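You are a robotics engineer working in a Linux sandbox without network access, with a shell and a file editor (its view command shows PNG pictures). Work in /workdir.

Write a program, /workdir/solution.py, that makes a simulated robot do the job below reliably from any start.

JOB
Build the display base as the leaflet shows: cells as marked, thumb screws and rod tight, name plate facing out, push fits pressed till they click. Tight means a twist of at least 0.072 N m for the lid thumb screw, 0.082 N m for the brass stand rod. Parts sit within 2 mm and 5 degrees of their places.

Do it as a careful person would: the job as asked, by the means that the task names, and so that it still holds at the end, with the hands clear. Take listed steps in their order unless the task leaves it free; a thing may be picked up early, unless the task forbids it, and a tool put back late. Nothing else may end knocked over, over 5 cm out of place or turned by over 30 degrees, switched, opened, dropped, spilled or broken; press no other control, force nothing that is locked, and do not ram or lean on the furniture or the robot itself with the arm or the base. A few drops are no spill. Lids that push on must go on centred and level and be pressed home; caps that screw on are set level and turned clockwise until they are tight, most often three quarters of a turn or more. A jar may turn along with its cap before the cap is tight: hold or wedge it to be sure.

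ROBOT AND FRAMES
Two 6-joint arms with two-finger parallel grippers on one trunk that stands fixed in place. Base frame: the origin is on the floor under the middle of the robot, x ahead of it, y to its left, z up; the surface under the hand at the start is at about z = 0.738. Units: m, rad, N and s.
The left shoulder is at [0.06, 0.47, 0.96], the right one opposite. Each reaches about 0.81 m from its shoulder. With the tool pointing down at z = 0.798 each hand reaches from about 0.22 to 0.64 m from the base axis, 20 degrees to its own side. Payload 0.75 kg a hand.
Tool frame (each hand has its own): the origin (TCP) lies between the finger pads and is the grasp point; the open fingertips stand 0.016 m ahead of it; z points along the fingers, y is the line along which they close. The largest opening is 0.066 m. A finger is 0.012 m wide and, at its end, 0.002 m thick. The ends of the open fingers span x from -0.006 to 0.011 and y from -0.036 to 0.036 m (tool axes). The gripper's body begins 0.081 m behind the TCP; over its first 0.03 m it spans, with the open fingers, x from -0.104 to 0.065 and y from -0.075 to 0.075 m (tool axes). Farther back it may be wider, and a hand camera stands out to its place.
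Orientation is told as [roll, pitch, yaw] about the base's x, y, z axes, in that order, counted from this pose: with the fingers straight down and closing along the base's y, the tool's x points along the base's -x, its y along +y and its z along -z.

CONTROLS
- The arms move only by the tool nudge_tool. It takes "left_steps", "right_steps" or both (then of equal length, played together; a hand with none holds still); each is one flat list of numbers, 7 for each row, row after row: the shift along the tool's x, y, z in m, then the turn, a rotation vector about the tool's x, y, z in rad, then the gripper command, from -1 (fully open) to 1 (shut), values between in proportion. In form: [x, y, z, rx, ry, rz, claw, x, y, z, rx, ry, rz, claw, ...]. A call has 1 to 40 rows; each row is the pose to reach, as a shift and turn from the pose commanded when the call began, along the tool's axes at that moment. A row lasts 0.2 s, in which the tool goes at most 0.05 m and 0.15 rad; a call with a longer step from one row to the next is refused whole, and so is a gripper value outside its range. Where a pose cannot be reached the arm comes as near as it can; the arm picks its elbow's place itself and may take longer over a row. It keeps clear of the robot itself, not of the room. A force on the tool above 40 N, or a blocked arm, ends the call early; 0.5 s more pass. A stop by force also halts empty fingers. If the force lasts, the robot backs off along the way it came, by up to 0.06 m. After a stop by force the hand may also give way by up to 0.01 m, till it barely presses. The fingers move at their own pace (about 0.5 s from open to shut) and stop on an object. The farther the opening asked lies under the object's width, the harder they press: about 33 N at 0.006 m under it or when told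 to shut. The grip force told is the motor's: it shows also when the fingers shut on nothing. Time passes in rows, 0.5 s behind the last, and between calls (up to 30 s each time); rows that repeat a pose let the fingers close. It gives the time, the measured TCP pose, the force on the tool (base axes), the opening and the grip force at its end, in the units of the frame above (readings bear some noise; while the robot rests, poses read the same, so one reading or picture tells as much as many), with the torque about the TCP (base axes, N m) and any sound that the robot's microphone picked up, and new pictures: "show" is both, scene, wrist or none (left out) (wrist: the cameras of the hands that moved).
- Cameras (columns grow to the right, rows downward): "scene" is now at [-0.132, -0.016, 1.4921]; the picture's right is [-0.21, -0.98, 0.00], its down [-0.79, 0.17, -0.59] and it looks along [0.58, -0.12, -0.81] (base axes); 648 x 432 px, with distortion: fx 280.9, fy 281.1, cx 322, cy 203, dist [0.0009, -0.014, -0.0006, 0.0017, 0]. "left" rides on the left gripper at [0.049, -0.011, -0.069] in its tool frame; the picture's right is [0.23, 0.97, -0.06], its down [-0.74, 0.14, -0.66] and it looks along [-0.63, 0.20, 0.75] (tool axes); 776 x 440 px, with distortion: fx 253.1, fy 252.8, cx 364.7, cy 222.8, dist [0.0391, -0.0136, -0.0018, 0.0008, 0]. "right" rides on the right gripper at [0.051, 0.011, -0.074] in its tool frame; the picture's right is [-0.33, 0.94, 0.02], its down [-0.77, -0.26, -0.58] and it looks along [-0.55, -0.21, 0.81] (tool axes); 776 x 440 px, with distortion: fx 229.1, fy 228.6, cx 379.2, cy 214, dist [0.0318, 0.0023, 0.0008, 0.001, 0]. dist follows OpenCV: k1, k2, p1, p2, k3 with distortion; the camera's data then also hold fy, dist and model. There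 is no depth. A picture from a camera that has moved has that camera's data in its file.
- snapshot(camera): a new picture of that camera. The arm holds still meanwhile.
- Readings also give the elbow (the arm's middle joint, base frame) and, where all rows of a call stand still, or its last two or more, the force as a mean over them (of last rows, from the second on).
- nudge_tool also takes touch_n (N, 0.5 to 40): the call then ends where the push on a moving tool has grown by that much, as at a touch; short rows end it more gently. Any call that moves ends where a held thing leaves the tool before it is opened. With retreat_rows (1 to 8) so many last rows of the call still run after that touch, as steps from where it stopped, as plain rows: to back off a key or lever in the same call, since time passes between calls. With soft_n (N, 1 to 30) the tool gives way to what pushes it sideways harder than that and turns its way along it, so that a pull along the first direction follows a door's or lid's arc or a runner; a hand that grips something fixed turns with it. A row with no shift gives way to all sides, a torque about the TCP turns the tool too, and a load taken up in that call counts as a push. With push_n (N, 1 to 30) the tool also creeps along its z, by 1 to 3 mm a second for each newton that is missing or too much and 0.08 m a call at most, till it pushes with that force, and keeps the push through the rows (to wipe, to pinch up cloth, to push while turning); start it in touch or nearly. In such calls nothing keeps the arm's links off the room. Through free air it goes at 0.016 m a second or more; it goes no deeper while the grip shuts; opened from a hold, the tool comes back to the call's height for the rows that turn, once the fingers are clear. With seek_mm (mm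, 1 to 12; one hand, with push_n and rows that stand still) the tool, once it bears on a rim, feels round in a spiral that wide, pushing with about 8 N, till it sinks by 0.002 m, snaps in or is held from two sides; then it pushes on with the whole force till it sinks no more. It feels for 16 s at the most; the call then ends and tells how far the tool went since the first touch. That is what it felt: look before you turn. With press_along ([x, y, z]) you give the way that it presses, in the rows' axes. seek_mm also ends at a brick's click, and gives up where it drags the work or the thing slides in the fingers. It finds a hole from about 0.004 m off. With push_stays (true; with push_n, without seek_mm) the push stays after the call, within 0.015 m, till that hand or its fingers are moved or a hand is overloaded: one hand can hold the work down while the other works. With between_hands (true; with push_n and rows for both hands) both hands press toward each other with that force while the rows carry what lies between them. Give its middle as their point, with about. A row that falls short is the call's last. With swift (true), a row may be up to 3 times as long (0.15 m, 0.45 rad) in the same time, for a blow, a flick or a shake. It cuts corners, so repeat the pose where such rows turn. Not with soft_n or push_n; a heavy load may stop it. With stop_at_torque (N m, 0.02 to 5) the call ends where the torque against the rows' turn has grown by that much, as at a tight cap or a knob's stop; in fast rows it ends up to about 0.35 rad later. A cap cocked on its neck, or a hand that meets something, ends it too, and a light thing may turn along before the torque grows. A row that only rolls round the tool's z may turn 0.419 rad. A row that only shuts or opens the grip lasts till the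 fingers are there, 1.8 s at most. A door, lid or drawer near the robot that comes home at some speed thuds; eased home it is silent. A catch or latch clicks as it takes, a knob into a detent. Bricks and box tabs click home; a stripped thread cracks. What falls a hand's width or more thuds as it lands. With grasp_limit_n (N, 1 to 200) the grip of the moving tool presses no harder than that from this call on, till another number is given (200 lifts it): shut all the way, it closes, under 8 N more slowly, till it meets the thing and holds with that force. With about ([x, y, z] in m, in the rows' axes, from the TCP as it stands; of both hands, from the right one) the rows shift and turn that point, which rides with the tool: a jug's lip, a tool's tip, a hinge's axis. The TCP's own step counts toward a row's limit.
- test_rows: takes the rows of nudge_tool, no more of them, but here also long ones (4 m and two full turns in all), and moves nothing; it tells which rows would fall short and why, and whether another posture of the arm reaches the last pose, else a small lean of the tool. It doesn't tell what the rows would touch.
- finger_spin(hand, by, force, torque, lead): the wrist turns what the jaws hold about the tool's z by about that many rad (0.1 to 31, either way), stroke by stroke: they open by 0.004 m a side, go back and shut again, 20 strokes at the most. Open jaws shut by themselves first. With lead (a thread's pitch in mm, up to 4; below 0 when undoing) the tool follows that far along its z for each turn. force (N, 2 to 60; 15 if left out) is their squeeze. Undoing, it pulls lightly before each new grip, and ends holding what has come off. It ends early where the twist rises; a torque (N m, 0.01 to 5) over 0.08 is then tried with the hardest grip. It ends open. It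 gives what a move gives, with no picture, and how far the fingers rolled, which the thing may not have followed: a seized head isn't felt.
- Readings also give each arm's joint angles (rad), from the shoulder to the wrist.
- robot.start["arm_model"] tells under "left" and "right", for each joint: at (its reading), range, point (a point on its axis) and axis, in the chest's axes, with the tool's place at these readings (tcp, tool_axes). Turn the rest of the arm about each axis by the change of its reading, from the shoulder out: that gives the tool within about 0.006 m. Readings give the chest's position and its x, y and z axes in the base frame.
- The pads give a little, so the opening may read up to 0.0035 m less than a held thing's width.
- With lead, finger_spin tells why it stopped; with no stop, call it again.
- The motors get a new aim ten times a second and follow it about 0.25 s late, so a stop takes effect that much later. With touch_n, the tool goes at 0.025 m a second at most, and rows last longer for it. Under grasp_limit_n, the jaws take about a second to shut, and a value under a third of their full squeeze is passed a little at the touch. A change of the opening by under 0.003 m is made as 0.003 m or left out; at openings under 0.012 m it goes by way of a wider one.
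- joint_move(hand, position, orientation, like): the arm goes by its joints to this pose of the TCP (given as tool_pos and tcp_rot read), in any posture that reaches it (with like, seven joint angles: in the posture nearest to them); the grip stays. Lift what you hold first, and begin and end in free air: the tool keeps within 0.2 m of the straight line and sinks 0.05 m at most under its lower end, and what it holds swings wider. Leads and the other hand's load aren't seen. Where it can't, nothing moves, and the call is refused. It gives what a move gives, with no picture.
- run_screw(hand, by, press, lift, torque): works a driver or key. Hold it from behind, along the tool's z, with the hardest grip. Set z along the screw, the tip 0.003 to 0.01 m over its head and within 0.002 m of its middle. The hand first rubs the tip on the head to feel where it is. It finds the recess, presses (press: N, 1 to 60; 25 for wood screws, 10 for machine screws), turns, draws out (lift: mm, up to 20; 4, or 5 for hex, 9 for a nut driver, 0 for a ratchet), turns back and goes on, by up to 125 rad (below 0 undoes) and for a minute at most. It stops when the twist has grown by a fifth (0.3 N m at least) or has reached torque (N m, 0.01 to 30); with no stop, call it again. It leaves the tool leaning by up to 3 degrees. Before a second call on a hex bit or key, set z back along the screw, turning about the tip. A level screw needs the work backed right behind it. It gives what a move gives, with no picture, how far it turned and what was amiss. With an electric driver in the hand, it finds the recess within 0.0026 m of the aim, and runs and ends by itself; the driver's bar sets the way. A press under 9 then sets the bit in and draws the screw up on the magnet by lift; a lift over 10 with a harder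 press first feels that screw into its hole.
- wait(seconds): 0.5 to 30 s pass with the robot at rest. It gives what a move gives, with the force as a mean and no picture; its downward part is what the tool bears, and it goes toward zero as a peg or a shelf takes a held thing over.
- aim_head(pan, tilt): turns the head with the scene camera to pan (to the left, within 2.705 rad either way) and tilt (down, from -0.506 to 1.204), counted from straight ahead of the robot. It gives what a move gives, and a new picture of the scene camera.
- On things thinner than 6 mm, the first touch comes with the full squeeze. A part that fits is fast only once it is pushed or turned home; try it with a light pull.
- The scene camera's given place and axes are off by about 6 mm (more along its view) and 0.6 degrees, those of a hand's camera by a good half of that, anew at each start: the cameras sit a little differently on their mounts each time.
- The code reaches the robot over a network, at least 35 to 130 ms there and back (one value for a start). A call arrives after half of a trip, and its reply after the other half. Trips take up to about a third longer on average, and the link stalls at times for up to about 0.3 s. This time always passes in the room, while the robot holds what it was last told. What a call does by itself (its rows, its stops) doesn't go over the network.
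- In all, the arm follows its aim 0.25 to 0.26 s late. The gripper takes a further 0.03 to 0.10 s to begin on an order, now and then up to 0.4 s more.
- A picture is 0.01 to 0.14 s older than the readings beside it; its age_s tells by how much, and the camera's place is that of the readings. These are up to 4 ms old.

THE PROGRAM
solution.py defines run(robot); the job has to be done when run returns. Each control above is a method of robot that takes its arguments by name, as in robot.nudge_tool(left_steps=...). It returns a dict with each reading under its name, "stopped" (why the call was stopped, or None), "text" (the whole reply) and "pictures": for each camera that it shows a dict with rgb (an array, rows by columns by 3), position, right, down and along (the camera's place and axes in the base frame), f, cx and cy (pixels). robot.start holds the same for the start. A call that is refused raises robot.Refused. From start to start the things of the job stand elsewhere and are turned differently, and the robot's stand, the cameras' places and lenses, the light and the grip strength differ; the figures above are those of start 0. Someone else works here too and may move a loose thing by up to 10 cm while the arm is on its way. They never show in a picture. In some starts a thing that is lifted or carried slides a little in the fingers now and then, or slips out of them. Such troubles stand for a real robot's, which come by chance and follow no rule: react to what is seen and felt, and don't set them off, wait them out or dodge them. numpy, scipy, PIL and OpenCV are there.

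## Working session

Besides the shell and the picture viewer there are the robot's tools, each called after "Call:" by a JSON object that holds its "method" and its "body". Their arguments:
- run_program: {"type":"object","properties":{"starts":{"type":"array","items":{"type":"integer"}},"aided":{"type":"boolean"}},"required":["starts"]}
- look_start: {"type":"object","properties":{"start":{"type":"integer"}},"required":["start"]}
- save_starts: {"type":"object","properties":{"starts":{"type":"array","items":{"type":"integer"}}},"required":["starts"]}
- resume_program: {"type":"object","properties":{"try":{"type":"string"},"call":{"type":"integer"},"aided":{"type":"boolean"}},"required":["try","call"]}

Start 0 reads:
clock: 0.0
left_tool_pos: [0.273, 0.0935, 1.0539]
left_tcp_rot: [0.014, 0.009, -0.003]
left_wrist_force: [0.6, 0.5, 0.4]
left_moment: [-0.01, 0.0, 0.01]
left_width: 0.0659
left_grip_force: 0.1
left_joint angles: [1.056, 0.269, 0.0, 1.236, 0.002, 1.656, 1.051]
left_elbow: [0.1269, 0.351, 1.234]
right_tool_pos: [0.373, -0.1873, 1.0179]
right_tcp_rot: [-0.012, 0.012, 0.003]
right_wrist_force: [-0.3, 0.7, 0.7]
right_moment: [0.03, -0.02, 0.03]
right_width: 0.0659
right_grip_force: 0.0
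right_joint angles: [0.735, 0.227, 0.0, 1.414, 0.0, 1.518, 0.731]
right_elbow: [0.1532, -0.3861, 1.239]
chest position: [0.0002, 0.0001, 0.9601]
chest axes: [[1.0, 0.0003, 0.0], [-0.0003, 1.0, 0.0], [0.0, 0.0, 1.0]]
head pan, tilt: [-0.209, 0.942]
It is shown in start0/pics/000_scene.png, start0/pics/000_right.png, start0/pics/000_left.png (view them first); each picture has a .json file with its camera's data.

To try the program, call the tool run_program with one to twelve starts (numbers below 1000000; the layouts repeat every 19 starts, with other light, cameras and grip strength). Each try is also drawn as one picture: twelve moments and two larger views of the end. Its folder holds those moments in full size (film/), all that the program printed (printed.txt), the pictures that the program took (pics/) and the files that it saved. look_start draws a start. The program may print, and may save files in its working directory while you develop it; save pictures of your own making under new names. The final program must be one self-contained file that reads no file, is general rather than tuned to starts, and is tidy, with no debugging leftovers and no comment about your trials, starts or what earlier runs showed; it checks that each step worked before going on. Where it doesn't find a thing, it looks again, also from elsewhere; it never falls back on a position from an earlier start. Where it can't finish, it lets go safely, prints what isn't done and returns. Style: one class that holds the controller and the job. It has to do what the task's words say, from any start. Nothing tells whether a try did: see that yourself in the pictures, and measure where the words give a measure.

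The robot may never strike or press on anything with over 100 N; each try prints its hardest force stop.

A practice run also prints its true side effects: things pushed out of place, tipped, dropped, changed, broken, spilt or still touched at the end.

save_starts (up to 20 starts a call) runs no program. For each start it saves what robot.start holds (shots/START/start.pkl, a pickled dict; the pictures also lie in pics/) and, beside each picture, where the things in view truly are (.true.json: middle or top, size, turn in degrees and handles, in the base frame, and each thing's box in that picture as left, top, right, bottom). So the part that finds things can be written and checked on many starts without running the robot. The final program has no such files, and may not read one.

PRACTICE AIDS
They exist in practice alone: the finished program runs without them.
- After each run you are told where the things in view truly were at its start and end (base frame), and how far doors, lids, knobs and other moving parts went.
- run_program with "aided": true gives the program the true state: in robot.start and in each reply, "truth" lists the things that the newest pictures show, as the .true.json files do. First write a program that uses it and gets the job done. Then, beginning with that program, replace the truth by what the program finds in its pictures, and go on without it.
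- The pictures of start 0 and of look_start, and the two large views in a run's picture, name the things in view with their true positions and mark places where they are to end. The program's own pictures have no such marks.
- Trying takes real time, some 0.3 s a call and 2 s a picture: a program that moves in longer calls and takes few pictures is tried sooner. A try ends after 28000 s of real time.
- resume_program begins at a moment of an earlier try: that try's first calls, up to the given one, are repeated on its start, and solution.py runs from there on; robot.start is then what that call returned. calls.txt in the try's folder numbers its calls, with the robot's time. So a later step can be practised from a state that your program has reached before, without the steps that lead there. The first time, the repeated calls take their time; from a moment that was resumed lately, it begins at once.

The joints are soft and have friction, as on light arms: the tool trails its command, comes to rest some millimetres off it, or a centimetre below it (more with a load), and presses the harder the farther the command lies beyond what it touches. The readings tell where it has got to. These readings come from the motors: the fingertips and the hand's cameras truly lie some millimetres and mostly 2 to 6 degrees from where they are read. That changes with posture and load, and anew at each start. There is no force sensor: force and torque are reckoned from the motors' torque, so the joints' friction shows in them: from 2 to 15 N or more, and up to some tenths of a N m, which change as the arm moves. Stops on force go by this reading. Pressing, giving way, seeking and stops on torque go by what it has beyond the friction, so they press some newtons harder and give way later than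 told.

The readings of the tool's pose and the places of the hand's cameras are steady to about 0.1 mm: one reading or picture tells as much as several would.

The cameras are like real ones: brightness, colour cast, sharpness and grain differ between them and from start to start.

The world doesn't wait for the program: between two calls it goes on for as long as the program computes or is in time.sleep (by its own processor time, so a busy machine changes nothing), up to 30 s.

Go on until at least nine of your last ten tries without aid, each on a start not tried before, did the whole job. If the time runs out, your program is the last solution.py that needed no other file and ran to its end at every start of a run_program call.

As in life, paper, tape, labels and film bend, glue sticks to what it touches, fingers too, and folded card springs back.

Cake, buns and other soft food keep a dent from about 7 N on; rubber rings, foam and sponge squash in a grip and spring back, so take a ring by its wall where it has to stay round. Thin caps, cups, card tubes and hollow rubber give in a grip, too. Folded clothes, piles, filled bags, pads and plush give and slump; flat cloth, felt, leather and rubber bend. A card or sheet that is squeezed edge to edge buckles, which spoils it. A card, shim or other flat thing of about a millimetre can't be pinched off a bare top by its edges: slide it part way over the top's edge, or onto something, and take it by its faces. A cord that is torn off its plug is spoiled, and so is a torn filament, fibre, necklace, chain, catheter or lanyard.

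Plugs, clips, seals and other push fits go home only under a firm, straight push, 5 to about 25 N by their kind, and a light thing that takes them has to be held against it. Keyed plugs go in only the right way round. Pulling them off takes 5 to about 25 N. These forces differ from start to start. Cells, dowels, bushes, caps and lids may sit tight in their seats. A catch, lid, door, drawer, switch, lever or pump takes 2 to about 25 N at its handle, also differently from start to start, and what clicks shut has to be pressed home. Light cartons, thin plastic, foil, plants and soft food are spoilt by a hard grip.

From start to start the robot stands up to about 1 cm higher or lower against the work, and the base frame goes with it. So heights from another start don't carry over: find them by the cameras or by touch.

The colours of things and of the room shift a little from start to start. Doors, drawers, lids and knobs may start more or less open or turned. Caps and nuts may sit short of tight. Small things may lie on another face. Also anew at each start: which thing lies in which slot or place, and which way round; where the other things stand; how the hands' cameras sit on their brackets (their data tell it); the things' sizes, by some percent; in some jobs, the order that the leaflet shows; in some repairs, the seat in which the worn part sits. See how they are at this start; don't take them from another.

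```bash
cd /workdir; ls -laR . | head -50; cat start0/pics/*.json; nproc; python3 -c "import cv2, scipy, numpy; print(cv2.__version__, scipy.__version__, numpy.__version__)"
```

```text
.:
total 16
drwxr-xr-x  4 agent agent 4096 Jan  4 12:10 .
drwxr-xr-x 22 root  root  4096 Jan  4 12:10 ..
drwxr-xr-x  2 agent agent 4096 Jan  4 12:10 pics
drwxr-xr-x  3 agent agent 4096 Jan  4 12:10 start0

./pics:
total 8
drwxr-xr-x 2 agent agent 4096 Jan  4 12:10 .
drwxr-xr-x 4 agent agent 4096 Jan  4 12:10 ..

./start0:
total 12
drwxr-xr-x 3 agent agent 4096 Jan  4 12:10 .
drwxr-xr-x 4 agent agent 4096 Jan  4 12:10 ..
drwxr-xr-x 2 agent agent 4096 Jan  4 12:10 pics

./start0/pics:
total 1348
drwxr-xr-x 2 agent agent   4096 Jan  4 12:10 .
drwxr-xr-x 3 agent agent   4096 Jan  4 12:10 ..
-rw-r--r-- 1 agent agent    276 Jan  1  1970 000_left.json
-rw-r--r-- 1 agent agent 414610 Jan  1  1970 000_left.png
-rw-r--r-- 1 agent agent    274 Jan  1  1970 000_right.json
-rw-r--r-- 1 agent agent 523203 Jan  1  1970 000_right.png
-rw-r--r-- 1 agent agent    277 Jan  1  1970 000_scene.json
-rw-r--r-- 1 agent agent 415566 Jan  1  1970 000_scene.png
{"position": [0.2244, 0.0825, 1.1235], "right": [-0.2296, 0.9706, 0.072], "down": [0.7443, 0.1273, 0.6555], "along": [0.6271, 0.2041, -0.7517], "f": 253.1, "cx": 364.7, "cy": 222.8, "fy": 252.8, "dist": [0.0391, -0.0136, -0.0018, 0.0008, 0], "model": "radial", "age_s": 0.103}{"position": [0.3219, -0.1758, 1.0919], "right": [0.3299, 0.9434, -0.0352], "down": [0.7768, -0.25, 0.5781], "along": [0.5366, -0.218, -0.8152], "f": 229.1, "cx": 379.2, "cy": 214.0, "fy": 228.6, "dist": [0.0318, 0.0023, 0.0008, 0.001, 0], "model": "radial", "age_s": 0.116}{"position": [-0.132, -0.016, 1.4921], "right": [-0.2073, -0.9783, 0.0], "down": [-0.7912, 0.1677, -0.5881], "along":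 [0.5754, -0.1219, -0.8088], "f": 280.9, "cx": 322.0, "cy": 203.0, "fy": 281.1, "dist": [0.0009, -0.014, -0.0006, 0.0017, 0], "model": "radial", "age_s": 0.102}2
4.12.0 1.16.1 2.3.5
```

View /workdir/start0/pics/000_scene.png

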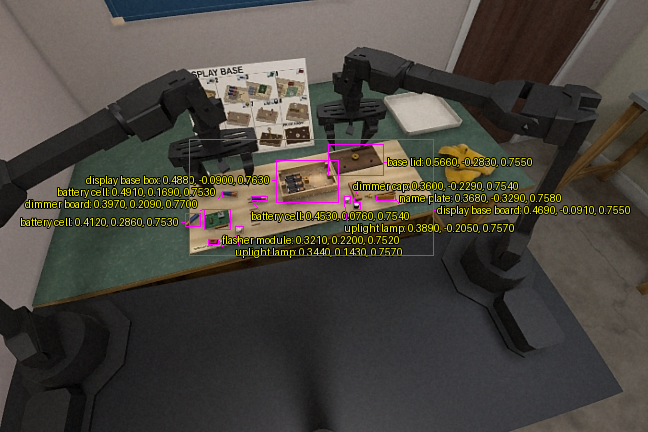

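View /workdir/start0/pics/000_right.png

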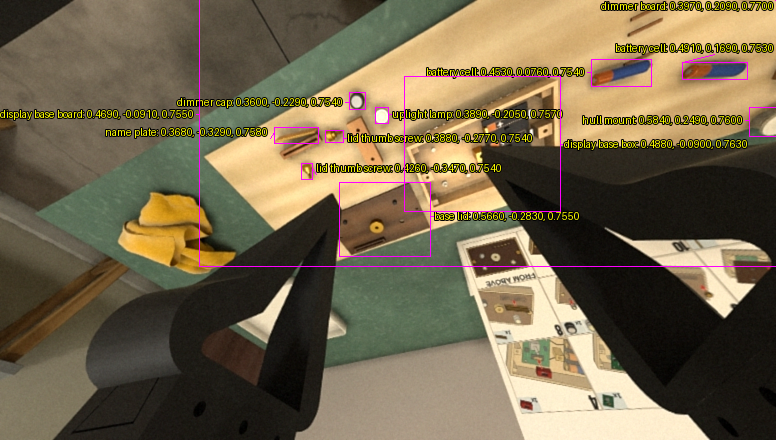

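View /workdir/start0/pics/000_left.png

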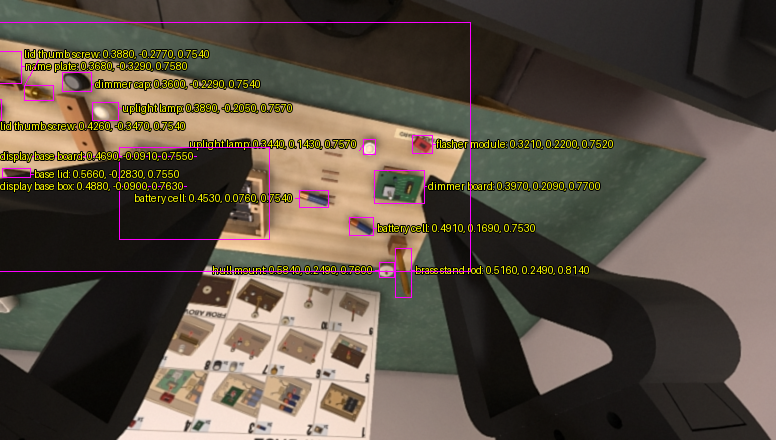

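Call:
{"method": "save_starts", "body": {"starts": [0,1,2,3,4,5,6,7,8,9,10,11,12,13,14,15,16,17,18,19]}}

```text
shots/0: start.pkl, pics/000_scene.true.json, pics/000_right.true.json, pics/000_left.true.json
shots/1: start.pkl, pics/000_scene.true.json, pics/000_right.true.json, pics/000_left.true.json
shots/2: start.pkl, pics/000_scene.true.json, pics/000_right.true.json, pics/000_left.true.json
shots/3: start.pkl, pics/000_scene.true.json, pics/000_right.true.json, pics/000_left.true.json
shots/4: start.pkl, pics/000_scene.true.json, pics/000_right.true.json, pics/000_left.true.json
shots/5: start.pkl, pics/000_scene.true.json, pics/000_right.true.json, pics/000_left.true.json
shots/6: start.pkl, pics/000_scene.true.json, pics/000_right.true.json, pics/000_left.true.json
shots/7: start.pkl, pics/000_scene.true.json, pics/000_right.true.json, pics/000_left.true.json
shots/8: start.pkl, pics/000_scene.true.json, pics/000_right.true.json, pics/000_left.true.json
shots/9: start.pkl, pics/000_scene.true.json, pics/000_right.true.json, pics/000_left.true.json
shots/10: start.pkl, pics/000_scene.true.json, pics/000_right.true.json, pics/000_left.true.json
shots/11: start.pkl, pics/000_scene.true.json, pics/000_right.true.json, pics/000_left.true.json
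shots/12: start.pkl, pics/000_scene.true.json, pics/000_right.true.json, pics/000_left.true.json
shots/13: start.pkl, pics/000_scene.true.json, pics/000_right.true.json, pics/000_left.true.json
shots/14: start.pkl, pics/000_scene.true.json, pics/000_right.true.json, pics/000_left.true.json
shots/15: start.pkl, pics/000_scene.true.json, pics/000_right.true.json, pics/000_left.true.json
shots/16: start.pkl, pics/000_scene.true.json, pics/000_right.true.json, pics/000_left.true.json
shots/17: start.pkl, pics/000_scene.true.json, pics/000_right.true.json, pics/000_left.true.json
shots/18: start.pkl, pics/000_scene.true.json, pics/000_right.true.json, pics/000_left.true.json
shots/19: start.pkl, pics/000_scene.true.json, pics/000_right.true.json, pics/000_left.true.json
```

Call:
{"method": "look_start", "body": {"start": 0}}

```text
clock: 0.0
left_tool_pos: [0.273, 0.0935, 1.0539]
left_tcp_rot: [0.014, 0.009, -0.003]
left_wrist_force: [0.6, 0.5, 0.4]
left_moment: [-0.01, 0.0, 0.01]
left_width: 0.0659
left_grip_force: 0.1
left_joint angles: [1.056, 0.269, 0.0, 1.236, 0.002, 1.656, 1.051]
left_elbow: [0.1269, 0.351, 1.234]
right_tool_pos: [0.373, -0.1873, 1.0179]
right_tcp_rot: [-0.012, 0.012, 0.003]
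right_wrist_force: [-0.3, 0.7, 0.7]
right_moment: [0.03, -0.02, 0.03]
right_width: 0.0659
right_grip_force: 0.0
right_joint angles: [0.735, 0.227, 0.0, 1.414, 0.0, 1.518, 0.731]
right_elbow: [0.1532, -0.3861, 1.239]
chest position: [0.0002, 0.0001, 0.9601]
chest axes: [[1.0, 0.0003, 0.0], [-0.0003, 1.0, 0.0], [0.0, 0.0, 1.0]]
head pan, tilt: [-0.209, 0.942]
pictures: runs/002_start0/pics/000_scene.png, runs/002_start0/pics/000_right.png, runs/002_start0/pics/000_left.png
```

```bash
cd /workdir; ls shots/0 shots/0/pics; python3 - <<'E'
import json,pickle
for c in ['scene','left','right']:
    d=json.load(open(f'shots/0/pics/000_{c}.true.json'))
    print(c,type(d))
    for t in (d if isinstance(d,list) else d.items()): print(t)
s=pickle.load(open('shots/0/start.pkl','rb'))
for k,v in s.items():
    if k!='pictures': print(k,':',v)
print({k:{a:(b if a!='rgb' else b.shape) for a,b in v.items()} for k,v in s['pictures'].items()})
E
pip list 2>/dev/null; free -g; which gcc g++ cc
```

```text
shots/0:
pics
start.pkl

shots/0/pics:
000_left.json
000_left.png
000_left.true.json
000_right.json
000_right.png
000_right.true.json
000_scene.json
000_scene.png
000_scene.true.json
scene <class 'dict'>
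('time_s', 0.0)
('things', [{'name': 'base lid', 'centre': [0.566, -0.283, 0.755], 'size': [0.175, 0.106, 0.018], 'yaw': 95.0, 'tilt': 0, 'foot_top_z': [0.747, 0.764], 'box': [328, 144, 383, 175]}, {'name': 'name plate', 'centre': [0.368, -0.329, 0.758], 'size': [0.061, 0.003, 0.023], 'yaw': 82.0, 'tilt': 0, 'foot_top_z': [0.747, 0.77], 'box': [376, 195, 395, 200]}, {'name': 'battery cell', 'centre': [0.412, 0.286, 0.753], 'size': [0.049, 0.014, 0.014], 'yaw': 133.0, 'tilt': 11, 'foot_top_z': [0.745, 0.761], 'box': [185, 213, 200, 226]}, {'name': 'battery cell', 'centre': [0.491, 0.169, 0.753], 'size': [0.049, 0.014, 0.014], 'yaw': -112.0, 'tilt': 11, 'foot_top_z': [0.745, 0.761], 'box': [222, 191, 237, 197]}, {'name': 'battery cell', 'centre': [0.453, 0.076, 0.754], 'size': [0.049, 0.014, 0.014], 'yaw': -96.0, 'tilt': 3, 'foot_top_z': [0.746, 0.762], 'box': [251, 196, 267, 200]}, {'name': 'dimmer board', 'centre': [0.397, 0.209, 0.77], 'size': [0.051, 0.074, 0.031], 'yaw': 6.0, 'tilt': 0, 'foot_top_z': [0.754, 0.786], 'box': [204, 209, 230, 229]}, {'name': 'flasher module', 'centre': [0.321, 0.22, 0.752], 'size': [0.025, 0.014, 0.01], 'yaw': -106.0, 'tilt': 0, 'foot_top_z': [0.747, 0.756], 'box': [208, 239, 218, 244]}, {'name': 'lid thumb screw', 'centre': [0.426, -0.347, 0.754], 'size': [0.016, 0.016, 0.023], 'yaw': 75.0, 'tilt': 90, 'foot_top_z': [0.745, 0.764]}, {'name': 'lid thumb screw', 'centre': [0.388, -0.277, 0.754], 'size': [0.016, 0.016, 0.023], 'yaw': 176.0, 'tilt': 90, 'foot_top_z': [0.745, 0.764]}, {'name': 'dimmer cap', 'centre': [0.36, -0.229, 0.754], 'size': [0.02, 0.02, 0.015], 'yaw': 39.0, 'tilt': 0, 'foot_top_z': [0.747, 0.761], 'box': [353, 202, 360, 209]}, {'name': 'uplight lamp', 'centre': [0.389, -0.205, 0.757], 'size': [0.018, 0.018, 0.02], 'yaw':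 86.0, 'tilt': 0, 'foot_top_z': [0.747, 0.767], 'box': [344, 196, 350, 203]}, {'name': 'uplight lamp', 'centre': [0.344, 0.143, 0.757], 'size': [0.018, 0.018, 0.02], 'yaw': -126.0, 'tilt': 0, 'foot_top_z': [0.747, 0.767], 'box': [235, 226, 243, 233]}, {'name': 'brass stand rod', 'centre': [0.516, 0.249, 0.814], 'size': [0.012, 0.012, 0.131], 'yaw': 124.0, 'tilt': 0, 'foot_top_z': [0.749, 0.879]}, {'name': 'hull mount', 'centre': [0.584, 0.249, 0.76], 'size': [0.031, 0.031, 0.026], 'yaw': -144.0, 'tilt': 0, 'foot_top_z': [0.747, 0.773]}, {'name': 'display base box', 'centre': [0.488, -0.09, 0.763], 'size': [0.186, 0.117, 0.033], 'yaw': -86.0, 'tilt': 0, 'foot_top_z': [0.747, 0.78], 'box': [276, 160, 338, 202]}, {'name': 'display base board', 'centre': [0.469, -0.091, 0.755], 'size': [0.781, 0.293, 0.035], 'yaw': -86.0, 'tilt': 0, 'foot_top_z': [0.738, 0.773], 'box': [189, 139, 433, 255]}])
left <class 'dict'>
('time_s', 0.0)
('things', [{'name': 'base lid', 'centre': [0.566, -0.283, 0.755], 'size': [0.175, 0.106, 0.018], 'yaw': 95.0, 'tilt': 0, 'foot_top_z': [0.747, 0.764], 'box': [2, 168, 30, 177]}, {'name': 'name plate', 'centre': [0.368, -0.329, 0.758], 'size': [0.061, 0.003, 0.023], 'yaw': 82.0, 'tilt': 0, 'foot_top_z': [0.747, 0.77], 'box': [-55, 51, 21, 83]}, {'name': 'battery cell', 'centre': [0.412, 0.286, 0.753], 'size': [0.049, 0.014, 0.014], 'yaw': 133.0, 'tilt': 11, 'foot_top_z': [0.745, 0.761]}, {'name': 'battery cell', 'centre': [0.491, 0.169, 0.753], 'size': [0.049, 0.014, 0.014], 'yaw': -112.0, 'tilt': 11, 'foot_top_z': [0.745, 0.761], 'box': [349, 217, 373, 235]}, {'name': 'battery cell', 'centre': [0.453, 0.076, 0.754], 'size': [0.049, 0.014, 0.014], 'yaw': -96.0, 'tilt': 3, 'foot_top_z': [0.746, 0.762], 'box': [299, 190, 328, 207]}, {'name': 'dimmer board',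 'centre': [0.397, 0.209, 0.77], 'size': [0.051, 0.074, 0.031], 'yaw': 6.0, 'tilt': 0, 'foot_top_z': [0.754, 0.786], 'box': [374, 170, 424, 203]}, {'name': 'flasher module', 'centre': [0.321, 0.22, 0.752], 'size': [0.025, 0.014, 0.01], 'yaw': -106.0, 'tilt': 0, 'foot_top_z': [0.747, 0.756], 'box': [412, 135, 432, 153]}, {'name': 'lid thumb screw', 'centre': [0.426, -0.347, 0.754], 'size': [0.016, 0.016, 0.023], 'yaw': 75.0, 'tilt': 90, 'foot_top_z': [0.745, 0.764], 'box': [-20, 99, 1, 120]}, {'name': 'lid thumb screw', 'centre': [0.388, -0.277, 0.754], 'size': [0.016, 0.016, 0.023], 'yaw': 176.0, 'tilt': 90, 'foot_top_z': [0.745, 0.764], 'box': [24, 85, 53, 100]}, {'name': 'dimmer cap', 'centre': [0.36, -0.229, 0.754], 'size': [0.02, 0.02, 0.015], 'yaw': 39.0, 'tilt': 0, 'foot_top_z': [0.747, 0.761], 'box': [62, 72, 91, 91]}, {'name': 'uplight lamp', 'centre': [0.389, -0.205, 0.757], 'size': [0.018, 0.018, 0.02], 'yaw': 86.0, 'tilt': 0, 'foot_top_z': [0.747, 0.767], 'box': [92, 102, 118, 120]}, {'name': 'uplight lamp', 'centre': [0.344, 0.143, 0.757], 'size': [0.018, 0.018, 0.02], 'yaw': -126.0, 'tilt': 0, 'foot_top_z': [0.747, 0.767], 'box': [363, 139, 375, 154]}, {'name': 'brass stand rod', 'centre': [0.516, 0.249, 0.814], 'size': [0.012, 0.012, 0.131], 'yaw': 124.0, 'tilt': 0, 'foot_top_z': [0.749, 0.879], 'box': [395, 248, 411, 297]}, {'name': 'hull mount', 'centre': [0.584, 0.249, 0.76], 'size': [0.031, 0.031, 0.026], 'yaw': -144.0, 'tilt': 0, 'foot_top_z': [0.747, 0.773], 'box': [379, 262, 394, 277]}, {'name': 'display base box', 'centre': [0.488, -0.09, 0.763], 'size': [0.186, 0.117, 0.033], 'yaw': -86.0, 'tilt': 0, 'foot_top_z': [0.747, 0.78], 'box': [119, 147, 269, 239]}, {'name': 'display base board', 'centre': [0.469, -0.091, 0.755], 'size': [0.781, 0.293, 0.035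], 'yaw': -86.0, 'tilt': 0, 'foot_top_z': [0.738, 0.773], 'box': [-62, 22, 470, 271]}])
right <class 'dict'>
('time_s', 0.0)
('things', [{'name': 'base lid', 'centre': [0.566, -0.283, 0.755], 'size': [0.175, 0.106, 0.018], 'yaw': 95.0, 'tilt': 0, 'foot_top_z': [0.747, 0.764], 'box': [339, 182, 430, 256]}, {'name': 'name plate', 'centre': [0.368, -0.329, 0.758], 'size': [0.061, 0.003, 0.023], 'yaw': 82.0, 'tilt': 0, 'foot_top_z': [0.747, 0.77], 'box': [274, 127, 318, 143]}, {'name': 'battery cell', 'centre': [0.412, 0.286, 0.753], 'size': [0.049, 0.014, 0.014], 'yaw': 133.0, 'tilt': 11, 'foot_top_z': [0.745, 0.761]}, {'name': 'battery cell', 'centre': [0.491, 0.169, 0.753], 'size': [0.049, 0.014, 0.014], 'yaw': -112.0, 'tilt': 11, 'foot_top_z': [0.745, 0.761], 'box': [682, 62, 747, 79]}, {'name': 'battery cell', 'centre': [0.453, 0.076, 0.754], 'size': [0.049, 0.014, 0.014], 'yaw': -96.0, 'tilt': 3, 'foot_top_z': [0.746, 0.762], 'box': [591, 59, 651, 86]}, {'name': 'dimmer board', 'centre': [0.397, 0.209, 0.77], 'size': [0.051, 0.074, 0.031], 'yaw': 6.0, 'tilt': 0, 'foot_top_z': [0.754, 0.786], 'box': [753, -41, 826, -6]}, {'name': 'flasher module', 'centre': [0.321, 0.22, 0.752], 'size': [0.025, 0.014, 0.01], 'yaw': -106.0, 'tilt': 0, 'foot_top_z': [0.747, 0.756]}, {'name': 'lid thumb screw', 'centre': [0.426, -0.347, 0.754], 'size': [0.016, 0.016, 0.023], 'yaw': 75.0, 'tilt': 90, 'foot_top_z': [0.745, 0.764], 'box': [301, 163, 312, 179]}, {'name': 'lid thumb screw', 'centre': [0.388, -0.277, 0.754], 'size': [0.016, 0.016, 0.023], 'yaw': 176.0, 'tilt': 90, 'foot_top_z': [0.745, 0.764], 'box': [325, 130, 343, 142]}, {'name': 'dimmer cap', 'centre': [0.36, -0.229, 0.754], 'size': [0.02, 0.02, 0.015], 'yaw': 39.0, 'tilt': 0, 'foot_top_z': [0.747, 0.761], 'box': [349, 92, 365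, 109]}, {'name': 'uplight lamp', 'centre': [0.389, -0.205, 0.757], 'size': [0.018, 0.018, 0.02], 'yaw': 86.0, 'tilt': 0, 'foot_top_z': [0.747, 0.767], 'box': [375, 107, 388, 123]}, {'name': 'uplight lamp', 'centre': [0.344, 0.143, 0.757], 'size': [0.018, 0.018, 0.02], 'yaw': -126.0, 'tilt': 0, 'foot_top_z': [0.747, 0.767]}, {'name': 'brass stand rod', 'centre': [0.516, 0.249, 0.814], 'size': [0.012, 0.012, 0.131], 'yaw': 124.0, 'tilt': 0, 'foot_top_z': [0.749, 0.879]}, {'name': 'hull mount', 'centre': [0.584, 0.249, 0.76], 'size': [0.031, 0.031, 0.026], 'yaw': -144.0, 'tilt': 0, 'foot_top_z': [0.747, 0.773], 'box': [749, 107, 807, 136]}, {'name': 'display base box', 'centre': [0.488, -0.09, 0.763], 'size': [0.186, 0.117, 0.033], 'yaw': -86.0, 'tilt': 0, 'foot_top_z': [0.747, 0.78], 'box': [404, 76, 560, 211]}, {'name': 'display base board', 'centre': [0.469, -0.091, 0.755], 'size': [0.781, 0.293, 0.035], 'yaw': -86.0, 'tilt': 0, 'foot_top_z': [0.738, 0.773], 'box': [199, -41, 829, 266]}])
stopped : None
text : clock: 0.0
left_tool_pos: [0.273, 0.0935, 1.0539]
left_tcp_rot: [0.014, 0.009, -0.003]
left_wrist_force: [0.6, 0.5, 0.4]
left_moment: [-0.01, 0.0, 0.01]
left_width: 0.0659
left_grip_force: 0.1
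left_joint angles: [1.056, 0.269, 0.0, 1.236, 0.002, 1.656, 1.051]
left_elbow: [0.1269, 0.351, 1.234]
right_tool_pos: [0.373, -0.1873, 1.0179]
right_tcp_rot: [-0.012, 0.012, 0.003]
right_wrist_force: [-0.3, 0.7, 0.7]
right_moment: [0.03, -0.02, 0.03]
right_width: 0.0659
right_grip_force: 0.0
right_joint angles: [0.735, 0.227, 0.0, 1.414, 0.0, 1.518, 0.731]
right_elbow: [0.1532, -0.3861, 1.239]
chest position: [0.0002, 0.0001, 0.9601]
chest axes: [[1.0, 0.0003, 0.0], [-0.0003, 1.0, 0.0], [0.0, 0.0, 1.0]]
head pan, tilt: [-0.209, 0.942]
clock : 0.0
left_tool_pos : [0.273, 0.0935, 1.0539]
left_tcp_rot : [0.014, 0.009, -0.003]
left_wrist_force : [0.6, 0.5, 0.4]
left_moment : [-0.01, 0.0, 0.01]
left_width : 0.0659
left_grip_force : 0.1
left_joint angles : [1.056, 0.269, 0.0, 1.236, 0.002, 1.656, 1.051]
left_elbow : [0.1269, 0.351, 1.234]
right_tool_pos : [0.373, -0.1873, 1.0179]
right_tcp_rot : [-0.012, 0.012, 0.003]
right_wrist_force : [-0.3, 0.7, 0.7]
right_moment : [0.03, -0.02, 0.03]
right_width : 0.0659
right_grip_force : 0.0
right_joint angles : [0.735, 0.227, 0.0, 1.414, 0.0, 1.518, 0.731]
right_elbow : [0.1532, -0.3861, 1.239]
chest position : [0.0002, 0.0001, 0.9601]
chest axes : [[1.0, 0.0003, 0.0], [-0.0003, 1.0, 0.0], [0.0, 0.0, 1.0]]
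head pan, tilt : [-0.209, 0.942]
arm_model : {'left': {'at': [1.05558, 0.26808, 0.00017, 1.23499, 0.00192, 1.65614, 1.05121], 'range': [[-3.05433, 3.05433], [-1.81514, 1.22173], [0.0, 0.0], [0.03491, 3.10669], [-3.05433, 3.05433], [-1.8326, 2.19911], [-3.05433, 3.05433]], 'point': [[0.06, 0.47, -0.048], [0.06, 0.47, 0.0], [0.06, 0.47, 0.0], [0.1274, 0.3509, 0.2735], [0.2258, 0.1772, 0.287], [0.2749, 0.0904, 0.2938], [0.2738, 0.0919, 0.189]], 'axis': [[0.0, 0.0, -1.0], [0.8702, 0.4927, 0.0], [0.0, 0.0, 0.0], [0.8702, 0.4927, 0.0], [-0.4915, 0.8682, -0.0676], [0.8703, 0.4925, -0.0018], [0.0103, -0.0145, 0.9998]], 'slides': [False, False, False, False, False, False, False], 'tcp': [0.2729, 0.0933, 0.0941], 'tool_axes': [[-0.9999, 0.0037, 0.0096], [0.0038, 0.9999, 0.0145], [-0.0095, 0.0145, -0.9998]]}, 'right': {'at': [0.73548, 0.22742, 0.0, 1.41389, -0.0007, 1.51774, 0.73077], 'range': [[-3.05433, 3.05433], [-1.81514, 1.22173], [0.0, 0.0], [0.03491, 3.10669], [-3.05433, 3.05433], [-1.8326, 2.19911], [-3.05433, 3.05433]], 'point': [[0.06, -0.47, -0.0481], [0.06, -0.47, 0.0], [0.06, -0.47, 0.0], [0.1532, -0.3857, 0.2789], [0.3011, -0.2518, 0.2648], [0.3751, -0.1849, 0.2577], [0.3737, -0.1862, 0.153]], 'axis': [[0.0, 0.0, 1.0], [-0.671, 0.7415, 0.0], [0.0, 0.0, 0.0], [-0.671, 0.7415, 0.0], [0.7396, 0.6693, -0.0705], [-0.671, 0.7415, -0.0007], [-0.0125, -0.0122, -0.9998]], 'slides': [False, False, False, False, False, False, False], 'tcp': [0.3726, -0.1873, 0.058], 'tool_axes': [[-0.9999, -0.0039, 0.0118], [-0.004, 0.9999, -0.0122], [-0.0117, -0.0122, -0.9999]]}}
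{'scene': {'position': array([-0.132 , -0.016 ,  1.4921]), 'right': array([-0.2073, -0.9783,  0.    ]), 'down': array([-0.7912,  0.1677, -0.5881]), 'along': array([ 0.5754, -0.1219, -0.8088]), 'f': 280.9, 'cx': 322.0, 'cy': 203.0, 'fy': 281.1, 'dist': array([ 0.0009, -0.014 , -0.0006,  0.0017,  0.    ]), 'model': 'radial', 'age_s': 0.102, 'rgb': (432, 648, 3)}, 'right': {'position': array([ 0.3219, -0.1758,  1.0919]), 'right': array([ 0.3299,  0.9434, -0.0352]), 'down': array([ 0.7768, -0.25  ,  0.5781]), 'along': array([ 0.5366, -0.218 , -0.8152]), 'f': 229.1, 'cx': 379.2, 'cy': 214.0, 'fy': 228.6, 'dist': array([0.0318, 0.0023, 0.0008, 0.001 , 0.    ]), 'model': 'radial', 'age_s': 0.116, 'rgb': (440, 776, 3)}, 'left': {'position': array([0.2244, 0.0825, 1.1235]), 'right': array([-0.2296,  0.9706,  0.072 ]), 'down': array([0.7443, 0.1273, 0.6555]), 'along': array([ 0.6271,  0.2041, -0.7517]), 'f': 253.1, 'cx': 364.7, 'cy': 222.8, 'fy': 252.8, 'dist': array([ 0.0391, -0.0136, -0.0018,  0.0008,  0.    ]), 'model': 'radial', 'age_s': 0.103, 'rgb': (440, 776, 3)}}
               total        used        free      shared  buff/cache   available
Mem:               3           0           3           0           0           3
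Swap:              0           0           0which: no gcc in (/usr/local/sbin:/usr/local/bin:/usr/sbin:/usr/bin:/sbin:/bin)
which: no g++ in (/usr/local/sbin:/usr/local/bin:/usr/sbin:/usr/bin:/sbin:/bin)
which: no cc in (/usr/local/sbin:/usr/local/bin:/usr/sbin:/usr/bin:/sbin:/bin)
```

```bash
cd /workdir; mkdir -p tmp; python3 - <<'E'
import json,pickle,cv2,numpy as np
ims=[]
for i in range(6):
    s=pickle.load(open(f'shots/{i}/start.pkl','rb'))
    im=s['pictures']['scene']['rgb'][40:280,140:500]
    ims.append(cv2.resize(im,None,fx=2.2,fy=2.2,interpolation=cv2.INTER_CUBIC))
m=np.vstack([np.hstack(ims[i*2:i*2+2]) for i in range(3)])
cv2.imwrite('tmp/a.png',m[...,::-1])
for i in range(20):
    d=json.load(open(f'shots/{i}/pics/000_scene.true.json'))
    s=pickle.load(open(f'shots/{i}/start.pkl','rb'))
    print(i,s['left_tool_pos'],s['right_tool_pos'],s['head pan, tilt'])
    if i<4:
      for t in d['things']: print('   ',t['name'],t['centre'],t['size'],t['yaw'],t['tilt'])
E
python3 -c "import sys; print(sys.version); import pkgutil; print(sorted(m.name for m in pkgutil.iter_modules() if 'site-packages' in str(m.module_finder)))"
```

```text
0 [0.273, 0.0935, 1.0539] [0.373, -0.1873, 1.0179] [-0.209, 0.942]
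    base lid [0.566, -0.283, 0.755] [0.175, 0.106, 0.018] 95.0 0
    name plate [0.368, -0.329, 0.758] [0.061, 0.003, 0.023] 82.0 0
    battery cell [0.412, 0.286, 0.753] [0.049, 0.014, 0.014] 133.0 11
    battery cell [0.491, 0.169, 0.753] [0.049, 0.014, 0.014] -112.0 11
    battery cell [0.453, 0.076, 0.754] [0.049, 0.014, 0.014] -96.0 3
    dimmer board [0.397, 0.209, 0.77] [0.051, 0.074, 0.031] 6.0 0
    flasher module [0.321, 0.22, 0.752] [0.025, 0.014, 0.01] -106.0 0
    lid thumb screw [0.426, -0.347, 0.754] [0.016, 0.016, 0.023] 75.0 90
    lid thumb screw [0.388, -0.277, 0.754] [0.016, 0.016, 0.023] 176.0 90
    dimmer cap [0.36, -0.229, 0.754] [0.02, 0.02, 0.015] 39.0 0
    uplight lamp [0.389, -0.205, 0.757] [0.018, 0.018, 0.02] 86.0 0
    uplight lamp [0.344, 0.143, 0.757] [0.018, 0.018, 0.02] -126.0 0
    brass stand rod [0.516, 0.249, 0.814] [0.012, 0.012, 0.131] 124.0 0
    hull mount [0.584, 0.249, 0.76] [0.031, 0.031, 0.026] -144.0 0
    display base box [0.488, -0.09, 0.763] [0.186, 0.117, 0.033] -86.0 0
    display base board [0.469, -0.091, 0.755] [0.781, 0.293, 0.035] -86.0 0
1 [0.2707, 0.102, 1.0568] [0.3623, -0.2068, 1.0219] [-0.234, 0.937]
    base lid [0.526, -0.435, 0.752] [0.176, 0.107, 0.018] -28.0 0
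    name plate [0.393, -0.345, 0.755] [0.061, 0.003, 0.024] 89.0 0
    battery cell [0.3, 0.183, 0.75] [0.049, 0.014, 0.014] 81.0 11
    battery cell [0.328, 0.039, 0.75] [0.049, 0.014, 0.014] 40.0 11
    battery cell [0.504, 0.157, 0.75] [0.049, 0.014, 0.014] -6.0 11
    dimmer board [0.415, 0.124, 0.764] [0.051, 0.075, 0.032] 174.0 7
    flasher module [0.458, 0.201, 0.748] [0.026, 0.014, 0.01] -162.0 0
    lid thumb screw [0.403, -0.234, 0.751] [0.016, 0.016, 0.024] 10.0 90
    lid thumb screw [0.449, 0.037, 0.751] [0.016, 0.016, 0.024] 66.0 90
    dimmer cap [0.348, -0.278, 0.75] [0.02, 0.02, 0.015] -39.0 0
    uplight lamp [0.39, 0.225, 0.753] [0.018, 0.018, 0.02] -26.0 0
    uplight lamp [0.422, -0.309, 0.753] [0.018, 0.018, 0.02] -29.0 0
    brass stand rod [0.486, 0.216, 0.809] [0.012, 0.012, 0.132] -72.0 0
    hull mount [0.573, 0.148, 0.756] [0.032, 0.032, 0.027] -174.0 0
    display base box [0.484, -0.115, 0.76] [0.187, 0.118, 0.034] -86.0 0
    display base board [0.464, -0.117, 0.752] [0.789, 0.296, 0.035] -86.0 0
2 [0.3633, 0.2051, 1.0514] [0.347, -0.0645, 1.0381] [-0.089, 1.084]
    base lid [0.473, -0.264, 0.752] [0.169, 0.103, 0.017] 83.0 0
    name plate [0.3, -0.295, 0.755] [0.058, 0.003, 0.023] 76.0 0
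    battery cell [0.484, 0.189, 0.751] [0.047, 0.013, 0.013] -78.0 0
    battery cell [0.315, -0.172, 0.751] [0.047, 0.013, 0.013] 9.0 0
    battery cell [0.283, 0.22, 0.751] [0.047, 0.013, 0.013] -80.0 0
    dimmer board [0.345, 0.21, 0.765] [0.049, 0.072, 0.03] -165.0 11
    flasher module [0.46, 0.311, 0.749] [0.024, 0.013, 0.009] -179.0 0
    lid thumb screw [0.395, -0.247, 0.751] [0.015, 0.015, 0.023] -31.0 90
    lid thumb screw [0.298, -0.235, 0.751] [0.015, 0.015, 0.023] 99.0 90
    dimmer cap [0.416, 0.296, 0.751] [0.019, 0.019, 0.014] 100.0 0
    uplight lamp [0.423, -0.4, 0.754] [0.017, 0.017, 0.019] -128.0 0
    uplight lamp [0.357, -0.243, 0.754] [0.017, 0.017, 0.019] -92.0 0
    brass stand rod [0.474, 0.271, 0.809] [0.011, 0.011, 0.126] -89.0 0
    hull mount [0.544, -0.078, 0.757] [0.03, 0.03, 0.025] -19.0 0
    display base box [0.434, -0.055, 0.76] [0.179, 0.113, 0.032] -89.0 0
    display base board [0.416, -0.056, 0.752] [0.754, 0.283, 0.034] -89.0 0
3 [0.3496, 0.0348, 0.9556] [0.354, -0.2208, 1.0503] [-0.093, 0.866]
    base lid [0.468, -0.391, 0.75] [0.17, 0.104, 0.017] -86.0 0
    name plate [0.318, -0.405, 0.753] [0.059, 0.003, 0.023] 84.0 0
    battery cell [0.413, 0.017, 0.751] [0.048, 0.013, 0.013] 5.0 34
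    battery cell [0.49, 0.01, 0.748] [0.048, 0.013, 0.013] 171.0 11
    battery cell [0.534, 0.201, 0.748] [0.048, 0.013, 0.013] 132.0 11
    dimmer board [0.415, 0.239, 0.753] [0.049, 0.072, 0.03] -59.0 7
    flasher module [0.312, 0.132, 0.747] [0.025, 0.013, 0.01] 158.0 0
    lid thumb screw [0.326, -0.295, 0.749] [0.015, 0.015, 0.023] 100.0 90
    lid thumb screw [0.295, -0.374, 0.749] [0.015, 0.015, 0.023] 154.0 90
    dimmer cap [0.378, -0.384, 0.749] [0.019, 0.019, 0.014] 122.0 0
    uplight lamp [0.34, 0.059, 0.752] [0.017, 0.017, 0.019] 159.0 0
    uplight lamp [0.343, -0.513, 0.752] [0.017, 0.017, 0.019] -32.0 0
    brass stand rod [0.484, 0.157, 0.807] [0.011, 0.011, 0.127] -89.0 0
    hull mount [0.587, 0.15, 0.746] [0.03, 0.03, 0.026] -95.0 0
    display base box [0.44, -0.171, 0.758] [0.181, 0.114, 0.032] -89.0 0
    display base board [0.421, -0.172, 0.75] [0.761, 0.285, 0.034] -89.0 0
4 [0.3354, 0.1098, 1.0356] [0.3309, -0.121, 0.9904] [-0.328, 0.888]
5 [0.3149, 0.1608, 1.0796] [0.2751, -0.0866, 1.0841] [0.058, 0.871]
6 [0.3417, 0.0864, 1.0123] [0.3907, -0.2301, 1.0164] [-0.389, 1.134]
7 [0.3836, 0.2562, 1.0161] [0.345, -0.0686, 0.9761] [-0.166, 0.82]
8 [0.3173, 0.156, 1.0608] [0.3854, -0.1568, 0.9671] [-0.379, 0.946]
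9 [0.3685, 0.3485, 1.0416] [0.3485, -0.0519, 1.0204] [-0.126, 0.993]
10 [0.3605, 0.2108, 1.0024] [0.3296, -0.1245, 1.0255] [-0.077, 0.901]
11 [0.3233, 0.1431, 1.047] [0.3861, -0.1567, 0.9676] [-0.073, 0.862]
12 [0.3351, 0.108, 1.0137] [0.3786, -0.1728, 0.9694] [-0.183, 1.002]
13 [0.4025, 0.2341, 1.0185] [0.3324, -0.117, 1.0083] [0.044, 1.023]
14 [0.3261, 0.1361, 1.0599] [0.3116, -0.1663, 1.0812] [-0.311, 0.894]
15 [0.3194, 0.1499, 1.0559] [0.2731, -0.0932, 1.07] [-0.218, 0.695]
16 [0.4129, 0.3737, 1.0578] [0.3429, -0.0793, 1.0351] [-0.026, 1.0]
17 [0.315, 0.1611, 1.0814] [0.3415, -0.087, 1.0035] [-0.318, 0.789]
18 [0.4134, 0.2983, 1.0545] [0.3473, -0.0563, 0.9612] [0.054, 0.853]
19 [0.323, 0.1417, 1.0419] [0.3285, -0.1281, 1.0546] [-0.068, 1.038]
3.13.15 (main, Aug  5 2026, 12:25:43) [GCC 15.3.0]
['OpenGL', 'PIL', 'absl', 'etils', 'fsspec', 'glfw', 'importlib_resources', 'mujoco', 'numpy', 'scipy', 'typing_extensions', 'zipp']
```

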